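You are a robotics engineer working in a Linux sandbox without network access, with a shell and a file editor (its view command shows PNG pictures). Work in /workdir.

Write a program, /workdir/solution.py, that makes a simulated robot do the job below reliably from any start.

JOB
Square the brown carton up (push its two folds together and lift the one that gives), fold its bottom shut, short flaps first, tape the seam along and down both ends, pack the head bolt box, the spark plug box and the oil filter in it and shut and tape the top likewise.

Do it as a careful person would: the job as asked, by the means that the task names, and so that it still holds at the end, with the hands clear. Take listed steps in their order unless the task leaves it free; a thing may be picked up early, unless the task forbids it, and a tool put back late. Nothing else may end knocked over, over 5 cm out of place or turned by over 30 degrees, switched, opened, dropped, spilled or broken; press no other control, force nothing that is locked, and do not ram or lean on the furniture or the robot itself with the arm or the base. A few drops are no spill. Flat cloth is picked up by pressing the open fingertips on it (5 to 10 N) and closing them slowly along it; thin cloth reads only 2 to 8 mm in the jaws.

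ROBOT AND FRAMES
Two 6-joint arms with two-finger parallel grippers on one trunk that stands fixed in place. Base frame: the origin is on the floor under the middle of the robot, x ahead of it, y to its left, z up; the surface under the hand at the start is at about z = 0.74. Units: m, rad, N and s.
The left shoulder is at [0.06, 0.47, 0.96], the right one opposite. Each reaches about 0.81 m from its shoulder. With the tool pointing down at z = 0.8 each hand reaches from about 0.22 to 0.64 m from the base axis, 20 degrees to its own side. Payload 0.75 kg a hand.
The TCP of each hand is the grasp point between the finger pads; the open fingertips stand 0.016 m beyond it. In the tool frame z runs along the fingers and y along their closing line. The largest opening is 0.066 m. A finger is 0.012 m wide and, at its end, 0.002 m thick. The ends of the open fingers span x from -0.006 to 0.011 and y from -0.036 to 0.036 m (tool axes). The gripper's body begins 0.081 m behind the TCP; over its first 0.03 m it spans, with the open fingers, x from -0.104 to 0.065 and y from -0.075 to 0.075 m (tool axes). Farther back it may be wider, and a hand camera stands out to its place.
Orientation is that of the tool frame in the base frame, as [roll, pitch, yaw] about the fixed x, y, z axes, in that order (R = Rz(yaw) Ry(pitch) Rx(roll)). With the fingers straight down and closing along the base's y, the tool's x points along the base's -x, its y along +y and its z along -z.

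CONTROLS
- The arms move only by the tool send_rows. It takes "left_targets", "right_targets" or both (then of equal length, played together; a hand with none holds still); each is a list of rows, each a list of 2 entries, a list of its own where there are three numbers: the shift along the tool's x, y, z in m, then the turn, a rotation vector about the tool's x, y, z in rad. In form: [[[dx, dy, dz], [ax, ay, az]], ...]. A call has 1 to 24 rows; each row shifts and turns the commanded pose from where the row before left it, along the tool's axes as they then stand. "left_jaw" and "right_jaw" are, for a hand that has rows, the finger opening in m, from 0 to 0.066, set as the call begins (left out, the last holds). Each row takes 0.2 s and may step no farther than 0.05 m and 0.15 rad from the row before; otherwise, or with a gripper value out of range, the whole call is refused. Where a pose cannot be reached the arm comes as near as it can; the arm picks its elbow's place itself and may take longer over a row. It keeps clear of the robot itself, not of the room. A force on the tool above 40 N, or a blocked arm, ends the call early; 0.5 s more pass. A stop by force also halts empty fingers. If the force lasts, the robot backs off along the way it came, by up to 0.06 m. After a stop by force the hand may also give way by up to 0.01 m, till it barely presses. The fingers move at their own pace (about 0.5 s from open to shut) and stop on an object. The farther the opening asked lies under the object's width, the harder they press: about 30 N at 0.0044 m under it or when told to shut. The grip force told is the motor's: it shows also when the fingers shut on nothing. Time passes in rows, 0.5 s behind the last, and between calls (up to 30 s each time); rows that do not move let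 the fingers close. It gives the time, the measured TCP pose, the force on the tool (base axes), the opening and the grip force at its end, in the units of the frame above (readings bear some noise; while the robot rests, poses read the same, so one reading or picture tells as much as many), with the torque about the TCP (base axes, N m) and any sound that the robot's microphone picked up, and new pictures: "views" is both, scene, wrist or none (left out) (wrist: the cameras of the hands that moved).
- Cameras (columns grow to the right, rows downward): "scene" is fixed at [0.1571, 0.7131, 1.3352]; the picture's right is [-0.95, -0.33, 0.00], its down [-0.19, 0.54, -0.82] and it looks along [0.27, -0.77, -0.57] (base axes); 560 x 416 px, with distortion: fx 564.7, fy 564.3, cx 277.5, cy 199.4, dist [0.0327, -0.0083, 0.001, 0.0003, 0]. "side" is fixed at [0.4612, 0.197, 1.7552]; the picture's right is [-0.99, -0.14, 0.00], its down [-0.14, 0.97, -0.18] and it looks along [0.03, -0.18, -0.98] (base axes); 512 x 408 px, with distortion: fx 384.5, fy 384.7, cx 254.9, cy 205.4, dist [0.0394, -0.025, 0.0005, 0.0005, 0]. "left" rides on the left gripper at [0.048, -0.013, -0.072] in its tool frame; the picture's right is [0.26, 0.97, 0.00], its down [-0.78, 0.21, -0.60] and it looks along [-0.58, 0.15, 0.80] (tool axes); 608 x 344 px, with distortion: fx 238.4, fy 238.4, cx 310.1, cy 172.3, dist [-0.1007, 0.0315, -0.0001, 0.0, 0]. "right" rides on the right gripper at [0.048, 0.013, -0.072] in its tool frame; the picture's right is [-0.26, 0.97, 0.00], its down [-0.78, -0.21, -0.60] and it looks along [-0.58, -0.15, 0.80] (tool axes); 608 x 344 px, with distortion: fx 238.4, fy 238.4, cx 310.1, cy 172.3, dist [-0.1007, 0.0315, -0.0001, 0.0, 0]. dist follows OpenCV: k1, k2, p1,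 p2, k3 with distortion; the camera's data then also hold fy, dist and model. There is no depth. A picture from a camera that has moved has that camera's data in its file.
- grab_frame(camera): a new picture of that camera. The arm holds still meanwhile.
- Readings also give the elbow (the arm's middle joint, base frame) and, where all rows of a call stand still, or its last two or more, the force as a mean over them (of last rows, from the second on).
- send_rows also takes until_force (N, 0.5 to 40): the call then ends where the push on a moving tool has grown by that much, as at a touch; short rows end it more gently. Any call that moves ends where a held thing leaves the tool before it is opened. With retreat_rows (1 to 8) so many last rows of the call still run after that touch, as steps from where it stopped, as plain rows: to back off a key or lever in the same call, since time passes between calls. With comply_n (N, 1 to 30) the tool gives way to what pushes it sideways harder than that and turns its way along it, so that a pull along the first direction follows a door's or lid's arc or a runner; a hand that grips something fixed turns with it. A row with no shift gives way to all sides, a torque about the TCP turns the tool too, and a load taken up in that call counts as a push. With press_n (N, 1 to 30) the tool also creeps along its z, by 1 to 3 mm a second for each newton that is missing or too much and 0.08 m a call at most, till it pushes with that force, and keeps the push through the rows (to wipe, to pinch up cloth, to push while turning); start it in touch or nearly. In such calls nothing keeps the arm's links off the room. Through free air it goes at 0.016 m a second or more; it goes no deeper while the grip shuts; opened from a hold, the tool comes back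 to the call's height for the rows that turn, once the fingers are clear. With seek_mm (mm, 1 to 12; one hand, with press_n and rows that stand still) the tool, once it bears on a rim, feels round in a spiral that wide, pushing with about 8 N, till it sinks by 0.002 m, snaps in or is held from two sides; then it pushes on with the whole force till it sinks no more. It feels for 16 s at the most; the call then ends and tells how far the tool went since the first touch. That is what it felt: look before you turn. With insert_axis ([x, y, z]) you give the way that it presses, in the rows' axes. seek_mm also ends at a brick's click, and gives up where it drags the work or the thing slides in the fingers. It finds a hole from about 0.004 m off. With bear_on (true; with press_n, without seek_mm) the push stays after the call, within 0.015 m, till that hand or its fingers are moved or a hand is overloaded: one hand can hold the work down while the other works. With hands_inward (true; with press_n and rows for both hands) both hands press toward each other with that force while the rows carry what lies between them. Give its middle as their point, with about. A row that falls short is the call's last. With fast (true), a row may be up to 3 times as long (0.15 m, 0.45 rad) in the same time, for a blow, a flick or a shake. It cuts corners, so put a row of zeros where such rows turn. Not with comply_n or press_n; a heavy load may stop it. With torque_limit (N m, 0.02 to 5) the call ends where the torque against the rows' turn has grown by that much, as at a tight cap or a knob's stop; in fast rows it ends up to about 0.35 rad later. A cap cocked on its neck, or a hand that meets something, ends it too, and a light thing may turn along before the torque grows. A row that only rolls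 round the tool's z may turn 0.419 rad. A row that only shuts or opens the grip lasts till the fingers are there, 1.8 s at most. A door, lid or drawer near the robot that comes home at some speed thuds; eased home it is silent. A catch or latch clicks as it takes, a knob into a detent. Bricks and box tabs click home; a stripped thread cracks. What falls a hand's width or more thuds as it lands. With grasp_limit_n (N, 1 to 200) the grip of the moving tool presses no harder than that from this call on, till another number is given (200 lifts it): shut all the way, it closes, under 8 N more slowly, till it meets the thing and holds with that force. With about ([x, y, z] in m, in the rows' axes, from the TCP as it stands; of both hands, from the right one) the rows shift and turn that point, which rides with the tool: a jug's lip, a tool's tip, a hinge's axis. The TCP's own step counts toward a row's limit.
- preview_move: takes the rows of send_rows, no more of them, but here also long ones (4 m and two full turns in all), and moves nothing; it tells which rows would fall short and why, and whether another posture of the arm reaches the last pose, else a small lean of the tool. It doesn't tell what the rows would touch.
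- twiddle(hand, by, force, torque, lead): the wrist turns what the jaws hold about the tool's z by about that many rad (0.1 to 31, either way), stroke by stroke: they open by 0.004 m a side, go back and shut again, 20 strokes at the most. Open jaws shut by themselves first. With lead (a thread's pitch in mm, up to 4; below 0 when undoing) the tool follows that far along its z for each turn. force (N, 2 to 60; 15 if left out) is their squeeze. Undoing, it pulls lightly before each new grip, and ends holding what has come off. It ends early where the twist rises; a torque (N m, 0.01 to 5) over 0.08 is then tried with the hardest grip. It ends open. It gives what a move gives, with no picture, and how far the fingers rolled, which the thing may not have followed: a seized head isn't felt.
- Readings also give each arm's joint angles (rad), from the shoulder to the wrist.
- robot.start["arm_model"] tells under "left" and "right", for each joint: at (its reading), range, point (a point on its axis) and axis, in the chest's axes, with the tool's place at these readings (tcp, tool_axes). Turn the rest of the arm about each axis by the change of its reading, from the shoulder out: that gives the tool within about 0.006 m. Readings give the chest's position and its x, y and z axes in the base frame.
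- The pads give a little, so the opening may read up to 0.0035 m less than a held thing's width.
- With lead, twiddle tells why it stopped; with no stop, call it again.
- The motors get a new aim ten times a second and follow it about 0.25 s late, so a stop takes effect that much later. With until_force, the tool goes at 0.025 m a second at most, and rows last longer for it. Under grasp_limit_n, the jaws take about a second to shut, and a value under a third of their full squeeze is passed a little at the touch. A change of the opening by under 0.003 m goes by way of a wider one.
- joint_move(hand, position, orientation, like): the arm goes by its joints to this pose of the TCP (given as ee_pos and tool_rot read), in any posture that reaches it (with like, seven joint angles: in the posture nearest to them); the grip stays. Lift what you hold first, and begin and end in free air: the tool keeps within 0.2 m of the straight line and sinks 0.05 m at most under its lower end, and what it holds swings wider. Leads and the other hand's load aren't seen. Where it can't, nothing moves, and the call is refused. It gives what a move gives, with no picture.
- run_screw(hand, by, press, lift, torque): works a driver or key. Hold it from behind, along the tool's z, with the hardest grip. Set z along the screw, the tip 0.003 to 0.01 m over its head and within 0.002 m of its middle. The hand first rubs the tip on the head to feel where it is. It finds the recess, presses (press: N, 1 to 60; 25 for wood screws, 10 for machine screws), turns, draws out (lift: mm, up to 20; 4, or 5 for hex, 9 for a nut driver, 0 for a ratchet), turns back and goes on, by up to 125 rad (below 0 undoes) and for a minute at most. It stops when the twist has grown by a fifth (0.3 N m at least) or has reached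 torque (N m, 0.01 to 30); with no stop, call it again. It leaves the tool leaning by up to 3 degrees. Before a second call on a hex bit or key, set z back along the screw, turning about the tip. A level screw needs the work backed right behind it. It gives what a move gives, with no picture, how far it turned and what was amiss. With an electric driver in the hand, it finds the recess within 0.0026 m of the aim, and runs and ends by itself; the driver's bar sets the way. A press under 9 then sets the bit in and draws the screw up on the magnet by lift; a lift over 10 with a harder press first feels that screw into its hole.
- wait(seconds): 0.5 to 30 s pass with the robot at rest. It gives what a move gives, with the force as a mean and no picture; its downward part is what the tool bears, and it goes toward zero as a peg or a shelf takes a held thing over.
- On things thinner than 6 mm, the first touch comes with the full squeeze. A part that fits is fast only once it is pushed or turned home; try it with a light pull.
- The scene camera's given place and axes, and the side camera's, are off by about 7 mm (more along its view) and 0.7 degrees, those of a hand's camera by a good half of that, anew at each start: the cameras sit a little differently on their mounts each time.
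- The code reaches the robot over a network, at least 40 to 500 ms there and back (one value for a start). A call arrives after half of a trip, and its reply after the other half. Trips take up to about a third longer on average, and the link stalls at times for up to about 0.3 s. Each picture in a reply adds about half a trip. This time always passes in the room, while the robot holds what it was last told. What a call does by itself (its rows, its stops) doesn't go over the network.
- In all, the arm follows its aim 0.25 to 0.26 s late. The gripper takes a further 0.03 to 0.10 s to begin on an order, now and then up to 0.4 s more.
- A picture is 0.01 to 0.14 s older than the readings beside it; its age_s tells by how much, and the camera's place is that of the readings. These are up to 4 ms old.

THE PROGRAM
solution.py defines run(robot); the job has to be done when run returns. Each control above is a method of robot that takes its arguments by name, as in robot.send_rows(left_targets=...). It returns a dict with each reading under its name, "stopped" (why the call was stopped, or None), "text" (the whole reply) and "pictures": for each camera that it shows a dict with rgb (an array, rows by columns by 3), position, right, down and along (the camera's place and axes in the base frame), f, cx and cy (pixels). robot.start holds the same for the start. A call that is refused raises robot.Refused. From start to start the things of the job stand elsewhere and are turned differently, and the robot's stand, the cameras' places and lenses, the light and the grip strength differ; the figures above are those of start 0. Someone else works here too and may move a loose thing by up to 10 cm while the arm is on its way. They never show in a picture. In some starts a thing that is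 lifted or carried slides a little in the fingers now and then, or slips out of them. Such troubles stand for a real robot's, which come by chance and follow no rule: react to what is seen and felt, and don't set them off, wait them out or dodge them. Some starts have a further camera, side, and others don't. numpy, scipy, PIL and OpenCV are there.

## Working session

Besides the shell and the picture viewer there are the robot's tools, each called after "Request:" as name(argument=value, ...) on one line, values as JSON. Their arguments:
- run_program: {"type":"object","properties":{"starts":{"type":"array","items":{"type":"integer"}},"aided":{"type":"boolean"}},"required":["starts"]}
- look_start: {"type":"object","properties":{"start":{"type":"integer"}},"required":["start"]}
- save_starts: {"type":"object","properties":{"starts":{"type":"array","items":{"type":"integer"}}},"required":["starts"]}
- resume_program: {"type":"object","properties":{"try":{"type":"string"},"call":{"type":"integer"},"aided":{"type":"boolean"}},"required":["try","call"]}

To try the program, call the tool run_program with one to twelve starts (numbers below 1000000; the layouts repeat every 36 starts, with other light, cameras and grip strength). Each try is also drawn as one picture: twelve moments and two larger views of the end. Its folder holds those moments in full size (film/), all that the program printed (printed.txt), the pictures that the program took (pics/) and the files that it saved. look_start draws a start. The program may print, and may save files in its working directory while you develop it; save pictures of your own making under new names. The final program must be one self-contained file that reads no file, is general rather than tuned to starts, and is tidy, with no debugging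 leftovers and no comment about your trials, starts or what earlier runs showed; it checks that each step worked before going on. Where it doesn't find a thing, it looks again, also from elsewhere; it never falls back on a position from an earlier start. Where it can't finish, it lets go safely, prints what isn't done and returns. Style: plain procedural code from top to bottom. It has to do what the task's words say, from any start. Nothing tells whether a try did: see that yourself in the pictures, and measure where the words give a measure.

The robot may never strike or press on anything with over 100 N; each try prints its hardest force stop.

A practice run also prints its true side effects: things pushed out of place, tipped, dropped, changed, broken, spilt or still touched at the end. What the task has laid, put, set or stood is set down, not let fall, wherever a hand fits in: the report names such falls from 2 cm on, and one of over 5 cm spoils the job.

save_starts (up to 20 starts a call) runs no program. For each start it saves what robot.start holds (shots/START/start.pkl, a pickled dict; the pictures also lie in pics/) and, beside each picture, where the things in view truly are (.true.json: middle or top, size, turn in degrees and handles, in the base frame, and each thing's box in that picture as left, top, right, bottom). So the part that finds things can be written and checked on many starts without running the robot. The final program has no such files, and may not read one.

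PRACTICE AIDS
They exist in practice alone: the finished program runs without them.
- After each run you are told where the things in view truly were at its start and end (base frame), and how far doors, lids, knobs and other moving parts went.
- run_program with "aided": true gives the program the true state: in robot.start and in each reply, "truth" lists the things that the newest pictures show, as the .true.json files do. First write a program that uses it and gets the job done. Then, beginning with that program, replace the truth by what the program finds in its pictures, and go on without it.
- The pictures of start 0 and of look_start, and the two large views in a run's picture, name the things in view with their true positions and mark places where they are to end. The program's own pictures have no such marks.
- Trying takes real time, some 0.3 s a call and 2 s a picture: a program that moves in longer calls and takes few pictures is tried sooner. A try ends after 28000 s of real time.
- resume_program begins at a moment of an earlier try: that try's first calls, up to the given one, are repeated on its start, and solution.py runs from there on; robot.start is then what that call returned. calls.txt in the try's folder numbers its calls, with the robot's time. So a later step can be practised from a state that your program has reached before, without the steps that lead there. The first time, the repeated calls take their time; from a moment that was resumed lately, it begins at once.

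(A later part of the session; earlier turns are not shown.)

```bash
cd /workdir; cat src/f_carton.py src/g_flaps.py
```

```text
# ---------------------------------------------------------------- squaring the carton up

# The angles through which the carton opens, and how far the right hand is sent past its fold. Only a flat carton needs force.
OPENING = vec(2, 2, 3, 8, 14, 21, 30, 39, 48, 57, 66, 75, 85)
SQUEEZE = vec(6, 14, 31, 31, 29, 26, 22, 18, 13, 8, 5, 3, 3) / 1000


def opening_stages(tube, share):
    """The angles through which the lying carton opens, and its lower wall's frame as the left hand slides it along."""
    angles = np.maximum(OPENING, tube[3])
    return angles, lying(*tube[:3]) @ shift(share * SHORT * (cos(tube[3]) - cos(85)) * np.interp(angles, (66, 85), (0, 1)), 0, 0)


def left_fold_way(tube, share, slant, dip, spin):
    """The shut fingers lie on the table like a chisel and push the left fold."""
    angles, frames = opening_stages(tube, share)
    past = np.r_[-0.02, -0.014, -0.012, np.full(13, 0.004)] - 0.002 - 0.006 * abs(sin(slant))
    heights = np.r_[0.07, 0.022, 0.008, np.interp(angles, (16, 35, 66), (0, 0.003, 0.012))]
    dips = np.interp(np.r_[0, 0, 0, angles], (45, 85), (dip, min(dip, 45)))
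    return fingertip(frames[[0, 0, 0, *range(13)]] @ shift(past - LONG / 2, 0, heights) @ pointing(slant, dips, spin))


def upper_fold(angles):
    return np.stack([LONG / 2 + SHORT * cos(angles), 0 * angles, CARD + SHORT * sin(angles)], -1)


def right_fold_way(tube, share, spin):
    """The outer of the open fingers lifts the right fold; then the inner one bears on the top and bends it over."""
    angles, frames = opening_stages(tube, share)
    stages = np.r_[[angles[0]] * 3, angles]
    past = np.r_[-0.018, -0.014, -0.012, SQUEEZE if tube[3] < 12 else np.full(13, 0.003)]
    drop = 0.0014 + 0.009 * sin(stages) - np.r_[0.07, 0.016, np.zeros(14)]
    outer = -np.sign(spin)
    lift = fingertip(frames[[0, 0, 0, *range(13)]] @ shift(upper_fold(stages)) @ shift(-past, 0, -drop) @ pointing(180, 70, spin), outer, WIDE)
    over = np.linspace(85, 137, 12)
    dips = np.minimum(78 + (over - 85) / 3, 88)
    bend = fingertip(frames[-1] @ shift(upper_fold(over) + vec(-0.0625, 0, -0.006)) @ pointing(180, dips, spin), -outer, WIDE)
    return np.concatenate([lift, bend])


def plan_opening(tube):
    """Plans for opening the carton where it lies, and their mark, which also covers standing it up."""
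    top = (-np.inf, None)
    for share in (0.7, 0.45, 0.9, 0.2):
        right = best('right', lambda spin: right_fold_way(tube, share, spin), [(0, 90), (0, -90)], WIDE, ('table',), ('carton',))
        frame = opening_stages(tube, share)[1][-1]
        opened = [*place_of(frame), 80]
        swept = np.vstack([rim_points(carton_boxes(on_its_side(*place_of(frame), angle), angle)) for angle in (85, 135)])
        mark = min(right['mark'], clearance(swept, ('carton',)) / 0.015)
        if mark > top[0]:
            options = [(abs(slant) / 150 + (64 - dip) / 40, slant, dip, spin) for slant in (0, 15, 30, -15) for dip in (64, 58, 50) for spin in (90, -90)]
            left = best('left', lambda *choice: left_fold_way(tube, share, *choice), options, 0, ('table',), ('carton',))
            mark = min(mark, left['mark'])
            if mark > top[0]:
                mark = min(mark, worst(plan_standing(opened)[0]))
                top = max(top, (mark, {'left': left, 'right': right}, opened), key=lambda option: option[0])
        if top[0] > 0.7:
            break
    return top


def edge_way(hand, places, across, slant, dip, spin):
    """The shut fingers hold the left or the right edge of the flat carton while it slides through its places."""
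    frames = lying(*places[[0, 0, 0, *range(len(places)), -1, -1]].T)
    gaps = np.r_[0.014, 0.013, 0.012, np.full(len(places), -0.003), 0.008, 0.012] - 0.003 * (abs(across) > WALL / 2)
    heights = np.r_[0.09, 0.025, 0.01, np.zeros(len(places)), 0.003, 0.08]
    return fingertip(frames @ shift(SHORT / 2, across, heights) @ turn('z', 90 - 90 * SIDE[hand])
                     @ shift(-(LONG + SHORT) / 2 - gaps, 0, 0) @ pointing(slant, dip, spin))


def plan_sliding(places):
    options = [(abs(across) + abs(slant) / 400 + abs(dip - 72) / 300, across, slant, dip, spin)
               for across in (0, -0.04, 0.04, -0.08, 0.08, -0.11, 0.11) for slant in (0, 35, -35) for dip in (72, 88, 55) for spin in (90, -90)]
    return {hand: best(hand, lambda *choice: edge_way(hand, places, *choice), options, 0, ('table',), ('carton',)) for hand in HANDS}


def plan_new_place(mark):
    """Plans for sliding the flat carton to a place with more room and reach to open it, and that place."""
    here = JOB['tube'][:3]
    outline_points = rim_points(carton_boxes(on_its_side(0, 0, 0, 2), 2))
    tightest = min(clearance(apply(lying(*here, 0), outline_points), ('carton',)), 0.01) - 0.002
    places = np.array(list(product(np.arange(JOB['near edge'] + 0.045, 0.48, 0.02), np.arange(-0.26, 0.03, 0.02), range(-102, -60, 8))))
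    costs = (4 * np.linalg.norm(places[:, :2] - vec(0.38, -0.07), axis=1) + np.linalg.norm(places[:, :2] - here[:2], axis=1)
             + np.abs(places[:, 2] + 86) / 150 + 4 * np.maximum(JOB['near edge'] + 0.09 - places[:, 0], 0))
    top, chosen, tried = mark + 0.1, (None, None), 0
    for place in places[np.argsort(costs)]:
        if top > 0.7 - tried / 200 or tried > 80:
            break
        path = np.linspace(here, place, 5)
        swept = apply(lying(*path.T, 0), outline_points)
        if clearance(swept[-1], ('carton',)) > 0.012 and clearance(swept, ('carton',)) > tightest:
            mark, tried = plan_opening([*place, 2])[0], tried + 1
            if mark > top:
                plans = plan_sliding(path)
                if min(mark, 3 * worst(plans)) > top:
                    top, chosen = min(mark, 3 * worst(plans)), (plans, place)
    dbg('drag', here, top, chosen[1])
    return chosen


def feel_table(plans, above):
    """Lowers the hands beside the flat carton. Gives their ways, fitted so that they meet it so far above the table."""
    approach(plans)
    glide(part_of(plans, 1, 2), 0.02)
    check_carton(*HANDS)
    glide(part_of(plans, 2, 3), 0.01)
    met = feel({hand: -EZ for hand in HANDS}, 0.022, 0.002)
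    if len(met) < 2:
        raise RuntimeError('the table was not felt')
    return {hand: shift((origin(met[hand]) - origin(way[3]) + above[hand])[2] * EZ) @ way for hand, way in part_of(plans, 0).items()}


def slide(plans, place):
    ways = feel_table(plans, {'left': 0.0005, 'right': 0.004})
    press({hand: [at(origin(way[2]) * vec(1, 1, 0) + origin(way[3]) * EZ, way[2]), way[3]] for hand, way in ways.items()}, 0.004)
    press({hand: way[4:-2] for hand, way in ways.items()}, 0.012)
    press({hand: way[-2:] for hand, way in ways.items()}, 0.015)
    note_tube([*place, 2])


def break_open(plans, along):
    """Pushes the folds of the flat carton together and lifts the right one, which gives only if pushed at its very middle."""
    ways = feel_table(plans, {'left': -0.0005, 'right': 0.0085})
    wanted = origin(ways['right'][3])[2]
    for more in (0, 0.001, -0.001, 0.0018, 0):
        for _ in range(4):
            press({hand: [shift(0.003 * EZ) @ way[2]] for hand, way in ways.items()})
            glide({hand: way[2:3] if hand == 'right' else [shift(0, 0, -0.006) @ way[2]] for hand, way in ways.items()})
            press({hand: way[3:4] for hand, way in ways.items()}, 0.003)
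            astray = origin(where('right'))[2] - wanted - more
            dbg('tip height', astray + more + 0.0085)
            if abs(astray) < 0.0008:
                break
            ways['right'] = shift(-0.7 * astray * EZ) @ ways['right']
        press({hand: way[4:8] for hand, way in ways.items()}, 0.005)
        force = -lag('right') @ along
        dbg_truth('squeezed %.0f' % (force * 1000))
        if force < 0.008:
            raise RuntimeError('a finger slipped off its fold')
        press({hand: way[8:10] for hand, way in ways.items()}, 0.008)
        dbg_truth('lifted %.0f' % (-lag('right') @ along * 1000))
        if -lag('right') @ along < 0.024:
            return ways
        press({hand: way[3:4] for hand, way in ways.items()}, 0.012)
    raise RuntimeError('neither fold gave')


def open_carton(plans, opened):
    """Opens the lying carton, and bends its walls past square so that they stay open."""
    along = axis(JOB['carton'], 0)
    if JOB['square'] < 12:
        ways = break_open(plans, along)
    else:
        approach(plans)
        press(part_of(plans, 1, 10), 0.012)
        ways = part_of(plans, 0)
    note_tube([*JOB['tube'][:3], 66])
    press({hand: way[10:14] for hand, way in ways.items()}, 0.012)
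    press({hand: way[14:16] for hand, way in ways.items()}, 0.006)
    dbg_truth('square')
    note_tube([*opened[:3], 85])
    bend = plans['right']['way'][16:]
    eased_bend = shift(0, 0, np.maximum(0.008 - 0.0016 * np.arange(len(bend)), 0)) @ bend
    press({'right': eased_bend[:1]}, 0.005)
    if lag('right')[2] < -0.007:
        bend = eased_bend
    else:
        press({'right': bend[:1]}, 0.005)
    glide({'left': [aim('left', -0.03 * along), aim('left', 0.16 * EZ - 0.1 * along)]})
    press({'right': bend[1:]}, 0.015)
    dbg_truth('bent')
    wait(20)
    press({'right': shift(0.008 * EZ) @ bend[-2:1:-1]}, 0.015)
    glide({'right': [aim('right', 0.04 * EZ)]})
    note_tube(opened)


def square_up():
    for _ in range(4):
        if JOB['square'] > 65:
            return
        mark, plans, opened = plan_opening(JOB['tube'])
        dbg('opening', JOB['tube'], mark)
        sliding, place = plan_new_place(mark) if mark < 0.5 and JOB['square'] < 12 else (None, None)
        if sliding:
            slide(sliding, place)
        else:
            open_carton(plans, opened)
        withdraw(*HANDS)
        find_tube()
    if JOB['square'] <= 65:
        raise RuntimeError('the carton has not stayed open')


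# ---------------------------------------------------------------- carrying the carton between the hands

def end_wall_way(hand, poses, facing, tilts, spin, slant=0):
    """The fingertips press on an end wall while the carton goes through its poses.

    They lie across the wall, turned by `facing`, and the hand leans by `tilts` about the line between them.
    """
    order = [0, 0, 0, *range(len(poses)), -1, -1]
    R = pointing(slant, np.broadcast_to(tilts, len(poses))[order], spin)
    gaps = np.r_[0.035, 0.022, 0.006, np.full(len(poses), -0.009), 0.02, 0.035] + np.abs(R[:, 0, :2]) @ vec(0.006, 0.002)
    raised = shift(0, 0, np.r_[0.07, np.zeros(len(poses) + 3), 0.05])
    return fingertip(raised @ poses[order] @ turn('x', facing) @ turn('z', 90 - 90 * SIDE[hand]) @ shift(-END_WALL - gaps, 0, 0) @ R)


def plan_carry(poses, facing, tilt_options):
    """Both hands bear on the end walls with open fingers. If one cannot, it comes slantwise with shut fingers, as a pivot."""
    options = [(cost + spin / 1800, tilts, spin) for cost, tilts in tilt_options for spin in (0, 180)]
    plans = {hand: best(hand, lambda *choice: end_wall_way(hand, poses, facing, *choice), options, WIDE, (), ('carton',)) for hand in HANDS}
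    hand = min(HANDS, key=lambda hand: plans[hand]['mark'])
    if plans[hand]['mark'] < 0.15 and plans[OTHER[hand]]['mark'] > -0.3:
        level = shift(origin(poses)) @ turn('z', heading(axis(poses, 0)))
        options = [(0.6 + slant ** 2 / 9000, dip, spin, slant) for slant, dip in ((22, 30), (-22, 30), (36, 20), (-36, 20)) for spin in (0, 90, 180, -90)]
        pivot = best(hand, lambda *choice: end_wall_way(hand, level, 0, *choice), options, 0, (), ('carton',))
        pivot['mark'] = min(pivot['mark'], 0.26)
        plans[hand] = max(plans[hand], pivot, key=lambda plan: plan['mark'])
    return plans


def carry(plans, *state):
    """Takes the carton between the hands to where it has a new state, and sets it down by feel."""
    approach(plans)
    glide(part_of(plans, 1, 2), 0.02)
    check_carton(*HANDS)
    glide(part_of(plans, 2, 3), 0.01)
    press(part_of(plans, 3, 4), 0.004)
    across = unit(origin(aim('right')) - origin(aim('left')))
    dbg('gripped', lag('left') @ across, -lag('right') @ across)
    if (lag('left') - lag('right')) @ across < 0.007:
        raise RuntimeError('the carton is not between the hands')
    press(part_of(plans, 4, -3), 0.02)
    JOB.pop('tube', None)
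    note_carton(*state)
    dbg_truth('carried')
    height = (aim('left') - plans['left']['way'][-3])[2, 3]
    before = lag('left') + lag('right')
    while height > 0.003 and (before - lag('left') - lag('right'))[2] < 0.007:
        press({hand: [aim(hand, -0.004 * EZ)] for hand in HANDS})
        height -= 0.004
    dbg_truth('set %.0f' % (height * 1000))
    press({hand: shift(height * EZ) @ way for hand, way in part_of(plans, -2, -1).items()}, 0.005)
    glide(part_of(plans, -1))
    withdraw(*HANDS)
    find_standing()


def plan_standing(tube):
    """Plans for rolling the opened carton onto its top flaps, and the pose that it ends in."""
    start = on_its_side(*tube[:3], 90) @ shift(SHORT / 2 * cos(tube[3]), 0, 0)
    x, y, yaw = place_of(start)
    end = standing(max(x, JOB['near edge'] + 0.06), y, yaw, UPRIGHT)
    rolls = np.arange(90, -1, -15)
    rolling = lying(np.linspace(x, end[0, 3], 7), y, yaw, TABLE + 0.165) @ turn('x', rolls)
    poses = np.concatenate([[start], rolling, [shift(0, 0, 0.019) @ end, shift(0, 0, -0.001) @ end]]) @ shift(0, 0.021, 0)
    rolled = np.r_[0, np.linspace(0, 1, 7), 1, 1]
    tilt_options = [(abs(first - 30) / 300 + abs(last - 22) / 300, first + (last - first) * rolled) for first in (20, 30, 40) for last in (10, 22, 35)]
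    return plan_carry(poses, -45, tilt_options), end


def stand_up():
    if 'tube' not in JOB:
        return
    square_up()
    plans, end = plan_standing(JOB['tube'])
    carry(plans, end, 85, UPRIGHT, UPRIGHT)


def plan_move(end):
    """Plans for taking the upright carton to another pose, and their mark. With parts in it, it slides."""
    start = JOB['carton']
    places = np.linspace(place_of(start), place_of(end), 7)
    poses = np.concatenate([[start], lying(*places.T, start[2, 3] + 0.011 * (not JOB['packed'])), [shift(0, 0, -0.001) @ end]])
    swept = apply(poses, rim_points(carton_boxes(np.eye(4), JOB['square'], JOB['upper'], JOB['lower'])))
    plans = plan_carry(poses @ shift(0, 0, 0.008), 0, [(abs(dip - 30) / 100, dip) for dip in (10, 20, 30, 40)])
    return plans, min(worst(plans), clearance(swept[2:], ('carton',)) / 0.015)


def choose_place(marks, wish, lower, top=-1):
    """The carton's pose near a wished place whose least mark is good and above `top`, or None."""
    places = np.array(list(product(np.arange(0.33, 0.5, 0.02), np.arange(-0.29, 0.02, 0.02), range(-114, -30, 8))))
    places = places[places[:, 0] > min(JOB['near edge'] + 0.06, max(JOB['near edge'] + 0.03, 0.385))]
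    chosen = None
    for tried, place in enumerate(places[np.argsort(np.linalg.norm((places - wish) * vec(1, 1, 0.004), axis=1))]):
        if top > max(0.6 if chosen is None else 0.9 - tried / 150, 0.25):
            break
        T, mark = standing(*place, lower), np.inf
        for mark_of in marks:
            if mark > top:
                mark = min(mark, mark_of(T))
        if mark > top:
            top, chosen = mark, T
    dbg('place', None if chosen is None else place_of(chosen), top, tried)
    return chosen


def bring_carton(marks, wish):
    """Takes the carton to a place with good marks for what comes next, unless it stands in one."""
    for _ in range(3):
        end = choose_place(marks + [lambda T: plan_move(T)[1] + 0.15], wish, JOB['lower'], max(min(mark(JOB['carton']) for mark in marks), -1) + 0.12)
        if end is None:
            return
        carry(plan_move(end)[0], end, JOB['square'], JOB['upper'], JOB['lower'])


def plan_turning_over(start, end):
    """Plans for lifting the carton, rolling it over in the air and setting it down on its bottom, and their mark."""
    places = np.linspace(place_of(start), place_of(end), 4)[[0, 1, 2] + [3] * 13]
    tilts = cos(np.r_[np.zeros(4), np.linspace(0, 180, 13), 180, 180])
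    options = [(abs(first - 30) / 300 + abs(last - 34) / 300, tilts * np.where(tilts > 0, first, last)) for first in (15, 30, 40) for last in (25, 34, 40)]
    top = (None, -np.inf)
    for way_round in (1, -1):
        rolls = turn('x', way_round * np.r_[np.zeros(4), np.linspace(0, 180, 13), 180, 180])
        poses = np.concatenate([[start], lying(*places.T, TABLE + 0.168), [shift(0, 0, 0.019) @ end, shift(0, 0, -0.001) @ end]]) @ rolls
        swept = apply(poses, rim_points(carton_boxes(np.eye(4), JOB['square'], JOB['upper'], JOB['lower'])))
        plans = plan_carry(poses @ shift(0, 0, -0.005), 0, options)
        top = max(top, (plans, min(worst(plans), clearance(swept[2:], ('carton',)) / 0.015)), key=lambda option: option[1])
    return top


def turn_over():
    if JOB['lower'].any():
        return
    wish = vec(0.39, -0.09, -82)
    marks = [lambda T: worst(plan_spreading(T)), lambda T: plan_turning_over(JOB['carton'], T)[1]]
    end = choose_place(marks, wish, SHUT, 0.1)
    if end is None:
        bring_carton([lambda T: plan_turning_over(T, standing(*place_of(T), SHUT))[1]], wish)
        end = choose_place(marks, wish, SHUT, -0.3)
    if end is None:
        raise RuntimeError('there is no room to turn the carton over')
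    carry(plan_turning_over(JOB['carton'], end)[0], end, 180 - JOB['square'], UPRIGHT, SHUT)



# ---------------------------------------------------------------- the flaps

PINCH_JAW = 0.06
TAPING_PLACE = vec(0.39, -0.16, -42)


def short_flap_way(hand, T, dip, spin):
    """The inner finger folds a short flap in, while the outer one comes down outside its wall."""
    angles = np.arange(0, 91, 10)
    radii = 0.06 - 0.028 * angles / 90
    inward = np.r_[-0.05, -0.025, radii * sin(angles) - 0.004 * cos(angles), 0.032]
    upward = np.r_[0.065, 0.06, radii * cos(angles) + 0.004 * sin(angles), -0.007]
    hinge = T @ turn('z', 90 - 90 * SIDE[hand]) @ shift(SHORT_HINGE)
    return fingertip(hinge @ shift(inward, 0, upward) @ pointing(0, dip, spin), np.sign(spin), PINCH_JAW)


def plan_short_flaps(T):
    return {hand: best(hand, lambda spin: short_flap_way(hand, T, 65, spin), [(0, 90), (0, -90)], PINCH_JAW, (), ('carton',)) for hand in HANDS}


def pinched_angle(hand):
    """How far a short flap is bent, by the inner fingertip's depth and its distance from the one outside the wall."""
    depth = (origin(JOB['carton']) + SHORT_HINGE - apply(where(hand), FINGER_END * EZ))[2] - opening(hand) / 2 * cos(65)
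    return 97 + heading(vec(opening(hand) * sin(65) - CARD / 2, depth))


def fold_short_flaps():
    """Folds both short flaps in at once, and pinches their creases. They spring back by nearly half the angle."""
    if JOB['upper'][:2].min() > 82:
        return
    bring_carton([taping_mark, lambda T: worst(plan_short_flaps(T)), lambda T: worst(plan_long_flaps(T))], TAPING_PLACE)
    plans = plan_short_flaps(JOB['carton'])
    approach(plans)
    glide(part_of(plans, 1, 2), 0.02)
    check_carton(*HANDS)
    press(part_of(plans, 2), 0.012)
    settle(*HANDS)
    for deeper in (0.003, 0.007, 0.011, 0.015):
        loose = [hand for hand in HANDS if deeper < 0.005 or pinched_angle(hand) < (146 if JOB['packed'] else 154)]
        for _ in range(2 * bool(loose)):
            set_jaws(dict.fromkeys(loose, 0.012))
        if loose:
            press({hand: [shift(-deeper * EZ) @ plans[hand]['way'][-1]] for hand in loose}, 0.003)
        dbg_truth('pinched %s' % [round(pinched_angle(hand)) for hand in HANDS])
    wait(20)
    resting_angles = [0.57 * pinched_angle(hand) for hand in HANDS]
    set_jaws(dict.fromkeys(HANDS, 0.05))
    glide({hand: [aim(hand, -0.12 * axis(aim(hand), 2))] for hand in HANDS}, 0.015)
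    note_carton(JOB['carton'], JOB['square'], [*resting_angles, *JOB['upper'][2:]], JOB['lower'])
    withdraw(*HANDS)
    find_standing()
    if JOB['upper'][:2].min() < 78:
        raise RuntimeError('the short flaps do not stay down')


def long_flap_way(hand, T, first, slant, dip, spin):
    """The shut fingers push a long flap shut from the angle `first`. One that hangs outward is taken by its edge."""
    angles = np.r_[first, first, np.linspace(first, 90, 12)]
    bent = np.maximum(angles, 0)
    R = pointing(slant, dip, spin)
    normals = np.column_stack([0 * bent, cos(bent), sin(bent)])
    off = CARD / 2 + np.abs(normals @ R[:3, :2]) @ vec(0.006, 0.002) + np.r_[0.03, 0.024, np.zeros(12)]
    short_of_edge = 0.0136 + 0.0004 * np.maximum(angles - 60, 0)
    edges = FLAP * np.column_stack([0 * bent, -sin(angles), cos(angles)])
    tips = edges - short_of_edge[:, None] * np.column_stack([0 * bent, -sin(bent), cos(bent)]) + off[:, None] * normals
    tips[0, 2] += 0.07
    return fingertip(T @ turn('z', 90 - 90 * SIDE[hand]) @ shift(LONG_HINGE * vec(1, -1, 1) + tips) @ R)


def plan_long_flaps(T):
    options = [(abs(slant + 20) / 150 + (dip - 42) / 100, slant, dip, spin) for slant in (-20, -12, -32) for dip in (42, 52) for spin in (90, -90)]
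    return {hand: best(hand, lambda *choice: long_flap_way(hand, T, min(*JOB['upper'][2:], 30), *choice), options, 0, (), ('carton',)) for hand in HANDS}


def fold_long_flaps():
    """Shuts both long flaps at once and holds them for a while. They spring half open again."""
    bring_carton([taping_mark, lambda T: worst(plan_long_flaps(T))], TAPING_PLACE)
    plans = plan_long_flaps(JOB['carton'])
    approach(plans)
    glide(part_of(plans, 1, 2), 0.02)
    check_carton(*HANDS)
    for first, last in ((2, 4), (4, 5), (5, 6), (6, 8), (8, 11), (11, 14)):
        press(part_of(plans, first, last), 0.012)
        dbg('shutting', (lag('right') - lag('left')) @ axis(JOB['carton'], 1))
        if (lag('right') - lag('left')) @ axis(JOB['carton'], 1) > 0.032:
            glide(part_of(plans, 1, 2), 0.015)
            note_carton(JOB['carton'], JOB['square'], [70, 70, *JOB['upper'][2:]], JOB['lower'])
            raise RuntimeError('the long flaps catch on the short ones')
    feel(dict.fromkeys(HANDS, -EZ), 0.02, 0.003, 0.002)
    dbg_truth('shut')
    wait(28)
    glide({hand: [way[-1], way[-3], way[-6], way[-6], shift(0.05 * EZ) @ way[-7]] for hand, way in part_of(plans, 0).items()}, 0.015)
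    note_carton(JOB['carton'], 90, [*JOB['upper'][:2], 53, 53], JOB['lower'])
    withdraw(*HANDS)
    find_standing()



def spreading_way(hand, T, slant, dip):
    """The shut fingers push a long flap outward from the inside, until it points below its hinge."""
    angles = np.r_[0, 0, np.linspace(0, -114, 13)]
    R = pointing(np.interp(-angles, (0, 90), (slant, slant - 30)), dip, -90)
    tips = turn('x', angles) @ shift(0, -0.008 - np.r_[0.016, 0.016, np.zeros(13)], 0.055)
    return fingertip(T @ turn('z', 90 - 90 * SIDE[hand]) @ shift(LONG_HINGE * vec(1, -1, 1) + origin(tips) + np.outer(np.r_[0.07, np.zeros(14)], EZ)) @ R)


def plan_spreading(T):
    options = [(abs(slant - 20) / 150 + abs(dip - 60) / 100, slant, dip) for slant in (20, 10, 30) for dip in (60, 52, 68)]
    return {hand: best(hand, lambda *choice: spreading_way(hand, T, *choice), options, 0, (), ('carton',)) for hand in HANDS}


def spread_long_flaps():
    """Bends both long top flaps outward at once, to make room for a hand in the carton."""
    for _ in range(3):
        if JOB['upper'][2:].max() < -48:
            return
        bring_carton([lambda T: worst(plan_spreading(T))], vec(0.39, -0.09, -82))
        plans = plan_spreading(JOB['carton'])
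        approach(plans)
        check_carton(*HANDS)
        glide(part_of(plans, 1, 2), 0.015)
        press(part_of(plans, 2, 8), 0.01)
        dbg_truth('spreading')
        press(part_of(plans, 8), 0.01)
        settle(*HANDS)
        dbg_truth('spread')
        wait(20)
        glide({hand: [*way[-2:6:-1], shift(0.07 * EZ) @ way[7]] for hand, way in part_of(plans, 0).items()}, 0.015)
        note_carton(JOB['carton'], JOB['square'], [*JOB['upper'][:2], -65, -65], JOB['lower'])
        withdraw(*HANDS)
        find_standing()
```

```bash
cd /workdir; cat src/i_packing.py src/j_job.py; cat src/c_vision.py
```

```text
# ---------------------------------------------------------------- packing
#
# Only the right hand reaches down into the carton, so the left hand first brings within its reach what lies beyond.

# Where each part goes on the carton's floor (x, y, yaw), clear of the short flaps' sweep, and how far the hand leans there.
BERTHS = {'head bolt box': (0.044, 0, 90, -16), 'spark plug box': (-0.029, -0.041, 0, -18), 'oil filter': (-0.012, 0.03, 90, 0)}
PACKING_PLACE = vec(0.41, -0.21, -90)


def grip_on(name, turned, pitch=0, lean=0):
    """The tool's pose in a part's frame, with the fingers across its width. Fingers that lean tip the part as they shut."""
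    height = GOODS[name][1][2] * (0.35 if name == 'oil filter' else 0.25)
    return fingertip(shift(0, 0, max(height, 0.003 + jaw_for(name) / 2 * abs(sin(lean)))) @ turn('x', lean) @ pointing(turned, 90 - pitch))


def jaw_for(name):
    return min(GOODS[name][1][1] + 0.015, WIDE)


def carrying_way(start, end, way_round, height):
    """Down to the tool's pose `start`, up, across while turning about the upright, and down to `end`."""
    turning = (heading(axis(end, 1)) - heading(axis(start, 1))) % 360 - 360 * way_round
    places = np.linspace(origin(start), origin(end), 7) * vec(1, 1, 0) + height * EZ
    across = at(places, turn('z', np.linspace(0, turning, 7)) @ np.array([start] * 4 + [turn('z', -turning) @ end] * 3))
    return np.concatenate([shift(0, 0, vec(0.09, 0.045, 0, 0.02)) @ start, across, [end]])


def berth(name, T):
    x, y, yaw, lean = BERTHS[name]
    return T @ shift(x, y, 2 * CARD - LID + GOODS[name][1][1] / 2 * abs(sin(lean))) @ turn('z', yaw) @ turn('x', lean)


def turns_for(name):
    return range(0, 360, 45 if name == 'oil filter' else 180)


def plan_packing(name, place, T):
    """The right hand's plan for taking a part from a place into the carton at T."""
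    def way_of(turned, facing, way_round):
        over_the_rim = T[2, 3] + LID + FLAP + 0.02 + grip_on(name, 0)[2, 3]
        return carrying_way(resting(name, *place) @ grip_on(name, turned), berth(name, T) @ grip_on(name, facing), way_round, over_the_rim)

    options = [(0.55, *choice) for choice in product(turns_for(name), (0, 180), (0, 1))]
    return best('right', way_of, options, jaw_for(name), ('table', 'board', 'carton'), (name,))


def plan_bringing(name, place):
    """The left hand's plan for taking a part to another place on the table."""
    def way_of(turned, pitch, lean, way_round):
        start, end = JOB[name] @ grip_on(name, turned, pitch, lean), resting(name, *place) @ grip_on(name, turned, pitch)
        return carrying_way(start, end, way_round, max(start[2, 3], end[2, 3]) + 0.09)

    leans = {'head bolt box': (0, 14, -14, 24, -24), 'spark plug box': (0, 7, -7, 14, -14), 'oil filter': (0,)}[name]
    options = [(abs(pitch) / 200 + abs(lean) / 40, turned, pitch, lean, way_round)
               for turned, pitch, lean, way_round in product(turns_for(name), (0, 20, -20, 38, -38), leans, (0, 1))]
    return best('left', way_of, options, jaw_for(name), ('table', 'board'), (name,))


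def handover_places(name, T):
    """Free and level places for a part beside the carton at T that the right hand can reach, the handiest first."""
    places = np.array(list(product(np.arange(JOB['near edge'] + 0.035, 0.46, 0.02), T[1, 3] + np.arange(0.165, 0.32, 0.015), range(0, 180, 30))))
    places = places[np.linalg.norm(places[:, :2] - SHOULDER['right'][:2], axis=1) < 0.565]
    feet = apply(lying(*places.T), np.array(list(product(np.linspace(-1, 1, 5), (-1, 1), (0,)))) * GOODS[name][1] / 2)
    from_board = distance(feet, [(board, half + EZ) for board, half in OBSTACLES['board']])
    others = [box for other in OBSTACLES if other not in (name, 'table', 'board') for box in OBSTACLES[other]]
    free = distance(feet + 0.015 * EZ, others).min(1)
    costs = np.linalg.norm(places[:, :2] - vec(0.32, 0), axis=1) / 4 - np.minimum(free, 0.08)
    usable = ((from_board.min(1) > 0.006) | (from_board.max(1) < -0.012)) & (free > 0.025) & (feet[..., 0].min(1) > JOB['near edge'] - 0.015)
    return places[usable][np.argsort(costs[usable])]


def plan_handing_over(name, T):
    """A mark for getting a part into the carton at T, and the place to which it first has to be brought, if any."""
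    top, chosen = plan_packing(name, place_of(JOB[name]), T)['mark'] + 0.15, None
    for tried, place in enumerate(handover_places(name, T)[:50]):
        if top > 0.4 - tried / 80:
            break
        mark = plan_packing(name, place, T)['mark']
        mark = min(mark, plan_bringing(name, place)['mark'] + 0.2) if mark > top else mark
        if mark > top:
            top, chosen = mark, place
    return top, chosen


def packing_mark(T):
    """How well the right hand can take the parts into the carton if it stands at T."""
    standing_now = OBSTACLES['carton']
    OBSTACLES['carton'] = carton_boxes(T, JOB['square'], JOB['upper'], JOB['lower'])
    mark = 1
    for name in GOODS:
        if name not in JOB['packed'] and mark > 0:
            places = [place_of(JOB[name]), *handover_places(name, T)[:2]]
            mark = min(mark, 0.5 + max(plan_packing(name, place, T)['mark'] for place in places))
    OBSTACLES['carton'] = standing_now
    return mark


def set_down(hand, pose):
    """Lowers a part toward the tool's pose, lets go of it once it is felt to rest on something, and lifts the hand."""
    above = aim(hand)
    name, width = ARM[hand]['busy'], opening(hand)
    glide({hand: [shift(0.085 * EZ) @ pose]}, 0.015)
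    settle(hand)
    press({hand: [shift(0.012 * EZ) @ pose]}, 0.008)
    if opening(hand) < width - 0.01 or width < 0.01:
        raise RuntimeError('the %s has slipped out of the fingers' % name)
    met = feel({hand: -EZ}, 0.03, 0.003, 0.002)
    dbg_part(name, hand, 'down %s' % [round(1000 * (T[2, 3] - pose[2, 3])) for T in met.values()])
    set_jaws({hand: min(width + 0.012, WIDE)})
    ARM[hand].update(busy=None, load=np.zeros((0, 4)))
    glide({hand: [shift(0.03 * EZ) @ pose, above]}, 0.012)
    dbg_part(name, hand, 'left')


def take_part_back(hand):
    way = JOB['carrying way']
    nearest = 4 + np.linalg.norm(origin(way[4:11]) - origin(aim(hand)), axis=1).argmin()
    glide({hand: [aim(hand, (way[4] - aim(hand))[2, 3] * EZ), *way[nearest:3:-1]]}, 0.015)
    set_down(hand, way[2])


def move_part(name, hand, plan):
    way = JOB['carrying way'] = plan['way']
    approach({hand: plan})
    glide({hand: way[1:2]}, 0.02)
    settle(hand)
    check_thing(name, hand)
    glide({hand: way[2:3]}, 0.01)
    settle(hand)
    set_jaws({hand: 0})
    wait(0.5)
    dbg_part(name, hand, 'gripped')
    if abs(opening(hand) + 0.002 - GOODS[name][1][1]) > 0.006:
        raise RuntimeError('the %s is not in the fingers' % name)
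    del OBSTACLES[name]
    ARM[hand].update(busy=name, load=np.array([[0, 0, 0.008, 0.02]]))
    glide({hand: way[3:11]}, 0.02)
    settle(hand)
    dbg_part(name, hand, 'carried')
    set_down(hand, way[11])


def pack(name):
    for _ in range(4):
        find_thing(name, 'right' if JOB[name][1, 3] < 0.06 else 'left')
        mark, place = plan_handing_over(name, JOB['carton'])
        dbg('handing', mark, place)
        if mark < -0.1:
            bring_carton([packing_mark], PACKING_PLACE)
        elif place is None:
            move_part(name, 'right', plan_packing(name, place_of(JOB[name]), JOB['carton']))
            JOB['packed'].append(name)
            dbg_mark(name[:2] + 'in')
            return
        else:
            move_part(name, 'left', plan_bringing(name, place))
            note_thing(name, resting(name, *place))
            park('left')
            dbg_mark(name[:2] + 'over')
    raise RuntimeError('the %s cannot be brought within reach' % name)


def make_ready_for_packing():
    spread_long_flaps()
    bring_carton([packing_mark], PACKING_PLACE)


# ---------------------------------------------------------------- the job

def shut_and_tape():
    fold_short_flaps()
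    tape_seam()


def let_go():
    """After trouble: puts down what the hands hold and draws them clear."""
    stand_still(HANDS)
    for hand in HANDS:
        held = ARM[hand]['busy']
        if held == 'tape gun' and opening(hand) > 0.01:
            put_gun_back()
        elif held in GOODS and opening(hand) > 0.01:
            take_part_back(hand)
        elif opening(hand) > ARM[hand]['jaw'] + 0.002 or 0 < ARM[hand]['jaw'] < 0.02:
            set_jaws({hand: min(opening(hand) + 0.03, WIDE)})
        ARM[hand].update(busy=None, load=np.zeros((0, 4)))
        withdraw(hand)


def attempt(step, *arguments):
    """Does a step, and after trouble looks at the carton anew and goes on with it. Says whether it was done."""
    for tried in range(5):
        try:
            if tried:
                let_go()
            if tried and 'near edge' in JOB:
                find_tube() if 'tube' in JOB else find_standing()
            step(*arguments)
            return True
        except (RuntimeError, ROBOT['robot'].Refused) as trouble:
            print('Trouble:', trouble)
            dbg('TROUBLE', traceback.format_exc())
    return False


STEPS = [('find the things', survey),
         ('square the carton up', square_up),
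         ('stand it up', stand_up),
         ('shut and tape its bottom', shut_and_tape),
         ('turn it over', turn_over),
         ('open its top', make_ready_for_packing),
         *[('pack the ' + name, pack, name) for name in GOODS],
         ('shut and tape its top', shut_and_tape)]


def run(robot):
    start_arms(robot)
    dbg_resume(robot)
    for number, (_, *step) in enumerate(STEPS):
        if not attempt(*step):
            print('Not done:', ', '.join(words for words, *_ in STEPS[number:]))
            break
        dbg_mark('s%d' % DEV['step']); DEV['step'] += 1
    else:
        print('The carton is packed and taped.')
    try:
        let_go()
        for hand in HANDS:
            park(hand)
    except (RuntimeError, robot.Refused) as trouble:
        print('The hands stay where they are:', trouble)
    dbg_end()
# ---------------------------------------------------------------- seeing
#
# A shape is a list of parts (colour, corners): prisms whose corners are two equal rings, one after the other.
# It is found by sliding it over the colour in the pictures and then fitting its outline to their edges.

CAMERA = {}


def take(name):
    """A new picture with its camera's data."""
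    reply = ROBOT['reply']
    picture = ROBOT['robot'].grab_frame(camera=name)['pictures'][name]
    given = shift(picture['position'])
    given[:3, :3] = Rotation.from_matrix(np.column_stack([picture['right'], picture['down'], picture['along']])).as_matrix()
    camera = CAMERA.setdefault(name, {'correction': np.zeros(6), 'tints': []})
    view = {'name': name, 'rgb': picture['rgb'], 'mount': given, 'colours': {},
            'focus': vec(picture['f'], picture.get('fy', picture['f'])), 'centre': vec(picture['cx'], picture['cy']),
            'dist': np.array(picture.get('dist', np.zeros(5)), float)}
    if name in HANDS:
        view.update(q=motor_joints(name, reply), mount=inverse(read_pose(name, reply)) @ given)
    pixels = picture['rgb'][::3, ::3].reshape(-1, 3) + 8.0
    tint = np.log(pixels / pixels[:, 1:2])
    pale = (pixels.min(1) > 110) & (pixels.max(1) < 261) & (np.abs(tint[:, 0] - 0.03) < 0.09) & (np.abs(tint[:, 2] + 0.1) < 0.13)
    if len(camera['tints']) < 7 and pale.sum() > 200:
        camera['tints'].append(np.median(tint[pale & (pixels[:, 1] >= np.median(pixels[pale, 1]))], axis=0))
    dbg_view(view)
    return view


def eye(view, offset=None, correction=None):
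    """The pose of a view's camera, by the calibration in use or the one given."""
    name = view['name']
    correction = CAMERA[name]['correction'] if correction is None else correction
    T = view['mount'] @ twist(correction[:3], correction[3:])
    return forward(name, view['q'] + (ARM[name]['offset'] if offset is None else offset))[0] @ T if name in HANDS else T


def flatten(T, points):
    """Points as directions from a camera at T."""
    local = (points - origin(T)) @ T[:3, :3]
    return local[..., :2] / np.maximum(local[..., 2:], 0.01)


def distort(view, xy):
    k1, k2, p1, p2, k3 = view['dist']
    x, y = xy[..., 0], xy[..., 1]
    r2 = np.minimum(x * x + y * y, 4.0)
    bent = xy * (1 + r2 * (k1 + r2 * (k2 + r2 * k3)))[..., None]
    bent += np.stack([2 * p1 * x * y + p2 * (r2 + 2 * x * x), p1 * (r2 + 2 * y * y) + 2 * p2 * x * y], -1)
    return bent * view['focus'] + view['centre']


def colour(view, name):
    """How much each pixel has of a colour, from 0 to about 1. 'robot' is what is dark and grey."""
    if name not in view['colours']:
        tints = CAMERA[view['name']]['tints'] or [vec(0.03, 0, -0.1)]
        rgb = (cv2.GaussianBlur(view['rgb'].astype(np.float32), (0, 0), 0.7) + 8) / np.exp(np.median(tints, axis=0)).astype(np.float32)
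        r, g, b = np.moveaxis(rgb / np.percentile(rgb[::4, ::4, 1], 92), -1, 0)
        rg, gb = np.log(r / g), np.log(g / b)
        recipes = {
            'robot': lambda: (g < 0.5) & (np.abs(rg) + np.abs(gb) < 0.2 + 0.02 / g),
            'brown': lambda: np.minimum(rg / 0.15, gb / 0.21) * np.clip(g / 0.1 - 1, 0, 1),
            'print': lambda: np.minimum(rg / 0.07, gb / 0.07) * np.clip(g / 0.1 - 1, 0, 1),
            'tape': lambda: (rg + gb) / 2,
            'orange': lambda: (rg + gb - 0.5) / 0.4 * np.clip(rg / 0.15, 0, 1),
            'red': lambda: (rg - 1.2 * gb - 0.05) / 0.5,
            'yellow': lambda: (g - b) / 0.55 * np.clip((gb - 0.3) / 0.2, 0, 1) * np.clip((0.5 - rg) / 0.15, 0, 1),
            'green': lambda: (g - r - 0.03) / 0.3 * np.clip((gb + 0.08) / 0.1, 0, 1),
            'blue': lambda: np.minimum((-rg - gb - 0.4) / 0.5, (-gb - 0.2) / 0.2),
            'white': lambda: np.minimum(np.minimum(r, g), b) / 1.2}
        view['colours'][name] = np.clip(recipes[name](), 0, 1).astype(np.float32)
    return view['colours'][name]


def sample(view, name, pixels, outside=0.0):
    return map_coordinates(colour(view, name), np.moveaxis(pixels[..., ::-1], -1, 0), order=1, cval=outside)


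def seen_as(view, name, points):
    """How much of a colour shows at points, and whether they can be seen."""
    pixels = distort(view, flatten(eye(view), points))
    return sample(view, name, pixels), 1 - sample(view, 'robot', pixels, 1.0)


def block(T, half):
    return apply(T, np.array([[x, y, z] for z in (-1, 1) for x, y in ((-1, -1), (1, -1), (1, 1), (-1, 1))]) * half)


def drum(T, radii, heights):
    around = np.arange(0, 360, 18)
    return apply(T, np.vstack([np.column_stack([r * cos(around), r * sin(around), np.full(len(around), z)]) for r, z in zip(radii, heights)]))


def probes(shape):
    """Points (colour, places, weight) inside a shape's parts and round those that are flat."""
    found = []
    for name in dict.fromkeys(name for name, _ in shape):
        inner, outer = [], []
        for corners in [corners for other, corners in shape if other == name]:
            rings = corners.reshape(2, -1, 3)
            flat = np.linalg.norm(rings[0, 0] - rings[1, 0]) < 1e-4
            if len(corners) == 8:
                rings = np.concatenate([rings + (np.roll(rings, -1, 1) - rings) * part for part in (0, 1 / 3, 2 / 3)], 1)
            rim = rings.reshape(-1, 3) if np.linalg.norm(rings[0, 0] - rings[1, 0]) > 0.01 else rings.mean(0)
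            middle = corners.mean(0)
            inner += [middle + (rim - middle) * 0.87, middle + (rim[::2] - middle) * 0.45]
            if flat and name != 'white':
                outer.append(middle + (rim - middle) * 1.25)
        found.append((name, np.vstack(inner), 0.3 if name == 'white' else 1.0))
        if outer:
            found.append((name, np.vstack(outer), -0.7))
    return found


def match(points, poses, views):
    """How well the probe points agree with the pictures at each of a stack of poses."""
    total = np.zeros(len(poses))
    for name, places, weight in points:
        for view in views:
            value, visible = seen_as(view, name, apply(poses, places))
            total += weight * (value * visible + 0.3 * (1 - visible) * (weight > 0)).mean(-1) / len(views)
    return total


def search(shape, views, guess, reach, yaws, step):
    """The place and turn on the table (x, y, yaw) near a guess at which a shape, given about the origin, matches best."""
    points = probes(shape)
    x, y = np.meshgrid(*[np.arange(-r, r + step / 2, step) + g for g, r in zip(guess, np.broadcast_to(reach, 2))])
    places = np.column_stack([x.ravel(), y.ravel()])
    if len(places) > 150:
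        name, inside, _ = points[0]
        hub = [(name, inside.mean(0) + (inside[::4] - inside.mean(0)) * 0.3, 1)]
        likely = np.max([match(hub, lying(*places.T, guess[2] + yaw, 0), views) for yaw in yaws[::max(1, len(yaws) // 6)]], axis=0)
        places = places[np.argsort(-likely + np.linalg.norm(places - guess[:2], axis=1) * 0.05)[:150 + len(places) // 20]]
    tries = np.array([(x, y, guess[2] + yaw) for x, y in places for yaw in yaws])
    spacing = vec(step, step, np.ptp(yaws) / max(len(yaws) - 1, 1))
    for keep in (12, 6, 3, 1):
        marks = match(points, lying(*tries.T, 0), views) - 0.1 * np.linalg.norm(tries[:, :2] - guess[:2], axis=1)
        leaders = tries[np.argsort(-marks)[:keep]]
        spacing = spacing / 2
        tries = (leaders[:, None] + np.array(list(product((-1, 0, 1), repeat=3))) * spacing).reshape(-1, 3)
    return leaders[0]


def outline(shape, view, T, reach):
    """Where the pictured edges lie near the outline of a shape.

    Gives the corner numbers and share along them of the outline's points that have an edge, the edges' pixels,
    and how many points could have had one.
    """
    flat = flatten(T, np.vstack([corners for _, corners in shape]))
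    height, width = view['rgb'].shape[:2]
    pad = 150
    plain = flat * view['focus'] + view['centre'] + pad
    starts = np.cumsum([0] + [len(corners) for _, corners in shape])
    found, expected = [np.zeros((0, 5))], 0
    for name in dict.fromkeys(name for name, _ in shape):
        canvas = np.zeros((2 * (height + 2 * pad), 2 * (width + 2 * pad)), np.uint8)
        sides = []
        for (other, _), first, last in zip(shape, starts, starts[1:]):
            if other == name:
                hull = first + cv2.convexHull(plain[first:last].astype(np.float32), returnPoints=False)[:, 0]
                cv2.fillConvexPoly(canvas, np.clip(plain[hull] * 32, -4e5, 4e5).astype(np.int32), 1, shift=4)
                for i, j in zip(hull, np.roll(hull, -1)):
                    length = np.linalg.norm(plain[j] - plain[i])
                    count = min(int(length / 5 + 0.6), 60)
                    sides += [(i, j, (k + 0.5) / count) for k in range(count)]
        if not sides:
            continue
        sides = np.array(sides)
        i, j, share = sides[:, 0].astype(int), sides[:, 1].astype(int), sides[:, 2:]
        corners = np.vstack([corners for _, corners in shape])
        here, ahead = [flatten(T, corners[i] + (corners[j] - corners[i]) * (share + more)) for more in (0, 0.01)]
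        outward = unit(ahead - here + 1e-12)[:, ::-1] * vec(1, -1)
        beside = (here * view['focus'] + view['centre'] + pad)[:, None] + outward[:, None] * vec(1.2, 4)[:, None]
        rim = map_coordinates(canvas, 2 * np.moveaxis(beside[..., ::-1], -1, 0), order=0, cval=1).max(1) == 0
        steps = np.arange(-reach - 4, reach + 4.1, 0.5)
        lines = distort(view, here[rim, None] + outward[rim, None] * steps[:, None] / view['focus'])
        values = sample(view, name, lines)
        hidden = sample(view, 'robot', lines, 1.0) > 0.5
        drop = (values[:, 2:-14] + values[:, 4:-12] + values[:, 6:-10] - values[:, 10:-6] - values[:, 12:-4] - values[:, 14:-2]) / 3
        k = np.argmax(drop * (1 - 0.4 * np.abs(steps[8:-8]) / reach), axis=1)
        rows = np.arange(len(k))[:, None]
        window = k[:, None] + np.arange(2, 16)
        fall = np.maximum(-np.diff(values[rows, window], axis=1), 0) ** 2 + 1e-9
        along = (fall * (steps[window[:, 1:]] - 0.25)).sum(1) / fall.sum(1)
        good = (drop[rows[:, 0], k] > (0.12 if name == 'white' else 0.2)) & ~hidden[rows, window[:, [0, 1, -2, -1]]].any(1)
        expected += (good | ~hidden[:, len(steps) // 2 - 8:len(steps) // 2 + 9].any(1)).sum()
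        found.append(np.column_stack([sides[rim], distort(view, here[rim] + outward[rim] * along[:, None] / view['focus'])])[good])
    found = np.vstack(found)
    return found[:, 0].astype(int), found[:, 1].astype(int), found[:, 2:3], found[:, 3:], expected


def misses(shape, views, eyes, edges):
    """By how many pixels the edges found miss the shape's outline, view by view."""
    corners = np.vstack([corners for _, corners in shape])
    errors = []
    for view, T, (i, j, share, pixels, _) in zip(views, eyes, edges):
        here, ahead = [distort(view, flatten(T, corners[i] + (corners[j] - corners[i]) * (share + more))) for more in (0, 0.01)]
        along, off = unit(ahead - here + 1e-9), pixels - here
        errors.append(off[:, 0] * along[:, 1] - off[:, 1] * along[:, 0])
    return errors


def fit(shape_of, views, guess, spread, reaches=(10, 6, 3, 3), eyes_of=None, start=None):
    """The figures near a guess whose shape fits the pictures best.

    Also gives their standard errors and the share of the visible outline that was met.
    """
    guess, spread = np.array(guess, float), np.array(spread, float)
    fixed = [eye(view) for view in views]
    eyes_of = eyes_of or (lambda figures: fixed)
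    z = np.zeros(len(guess)) if start is None else (start - guess) / spread
    for reach in reaches:
        figures = guess + spread * z
        shape = shape_of(figures)
        edges = [outline(shape, view, T, reach) for view, T in zip(views, eyes_of(figures))]
        scale = max(reach / 4, 0.8)

        def residuals(z):
            error = np.concatenate(misses(shape_of(guess + spread * z), views, eyes_of(guess + spread * z), edges))
            return np.r_[np.sign(error) * np.sqrt(np.log1p((error / scale) ** 2)) * 0.7, z]

        solved = least_squares(residuals, z, max_nfev=8, ftol=1e-3)
        z = solved.x
    figures = guess + spread * z
    met = (np.abs(np.concatenate(misses(shape_of(figures), views, eyes_of(figures), edges))) < 2).sum()
    doubt = spread * np.sqrt(np.diag(np.linalg.inv(solved.jac.T @ solved.jac)))
    dbg_fit(shape_of(figures), views, eyes_of(figures), edges)
    return figures, doubt, met / max(sum(edge[-1] for edge in edges), 25)
```

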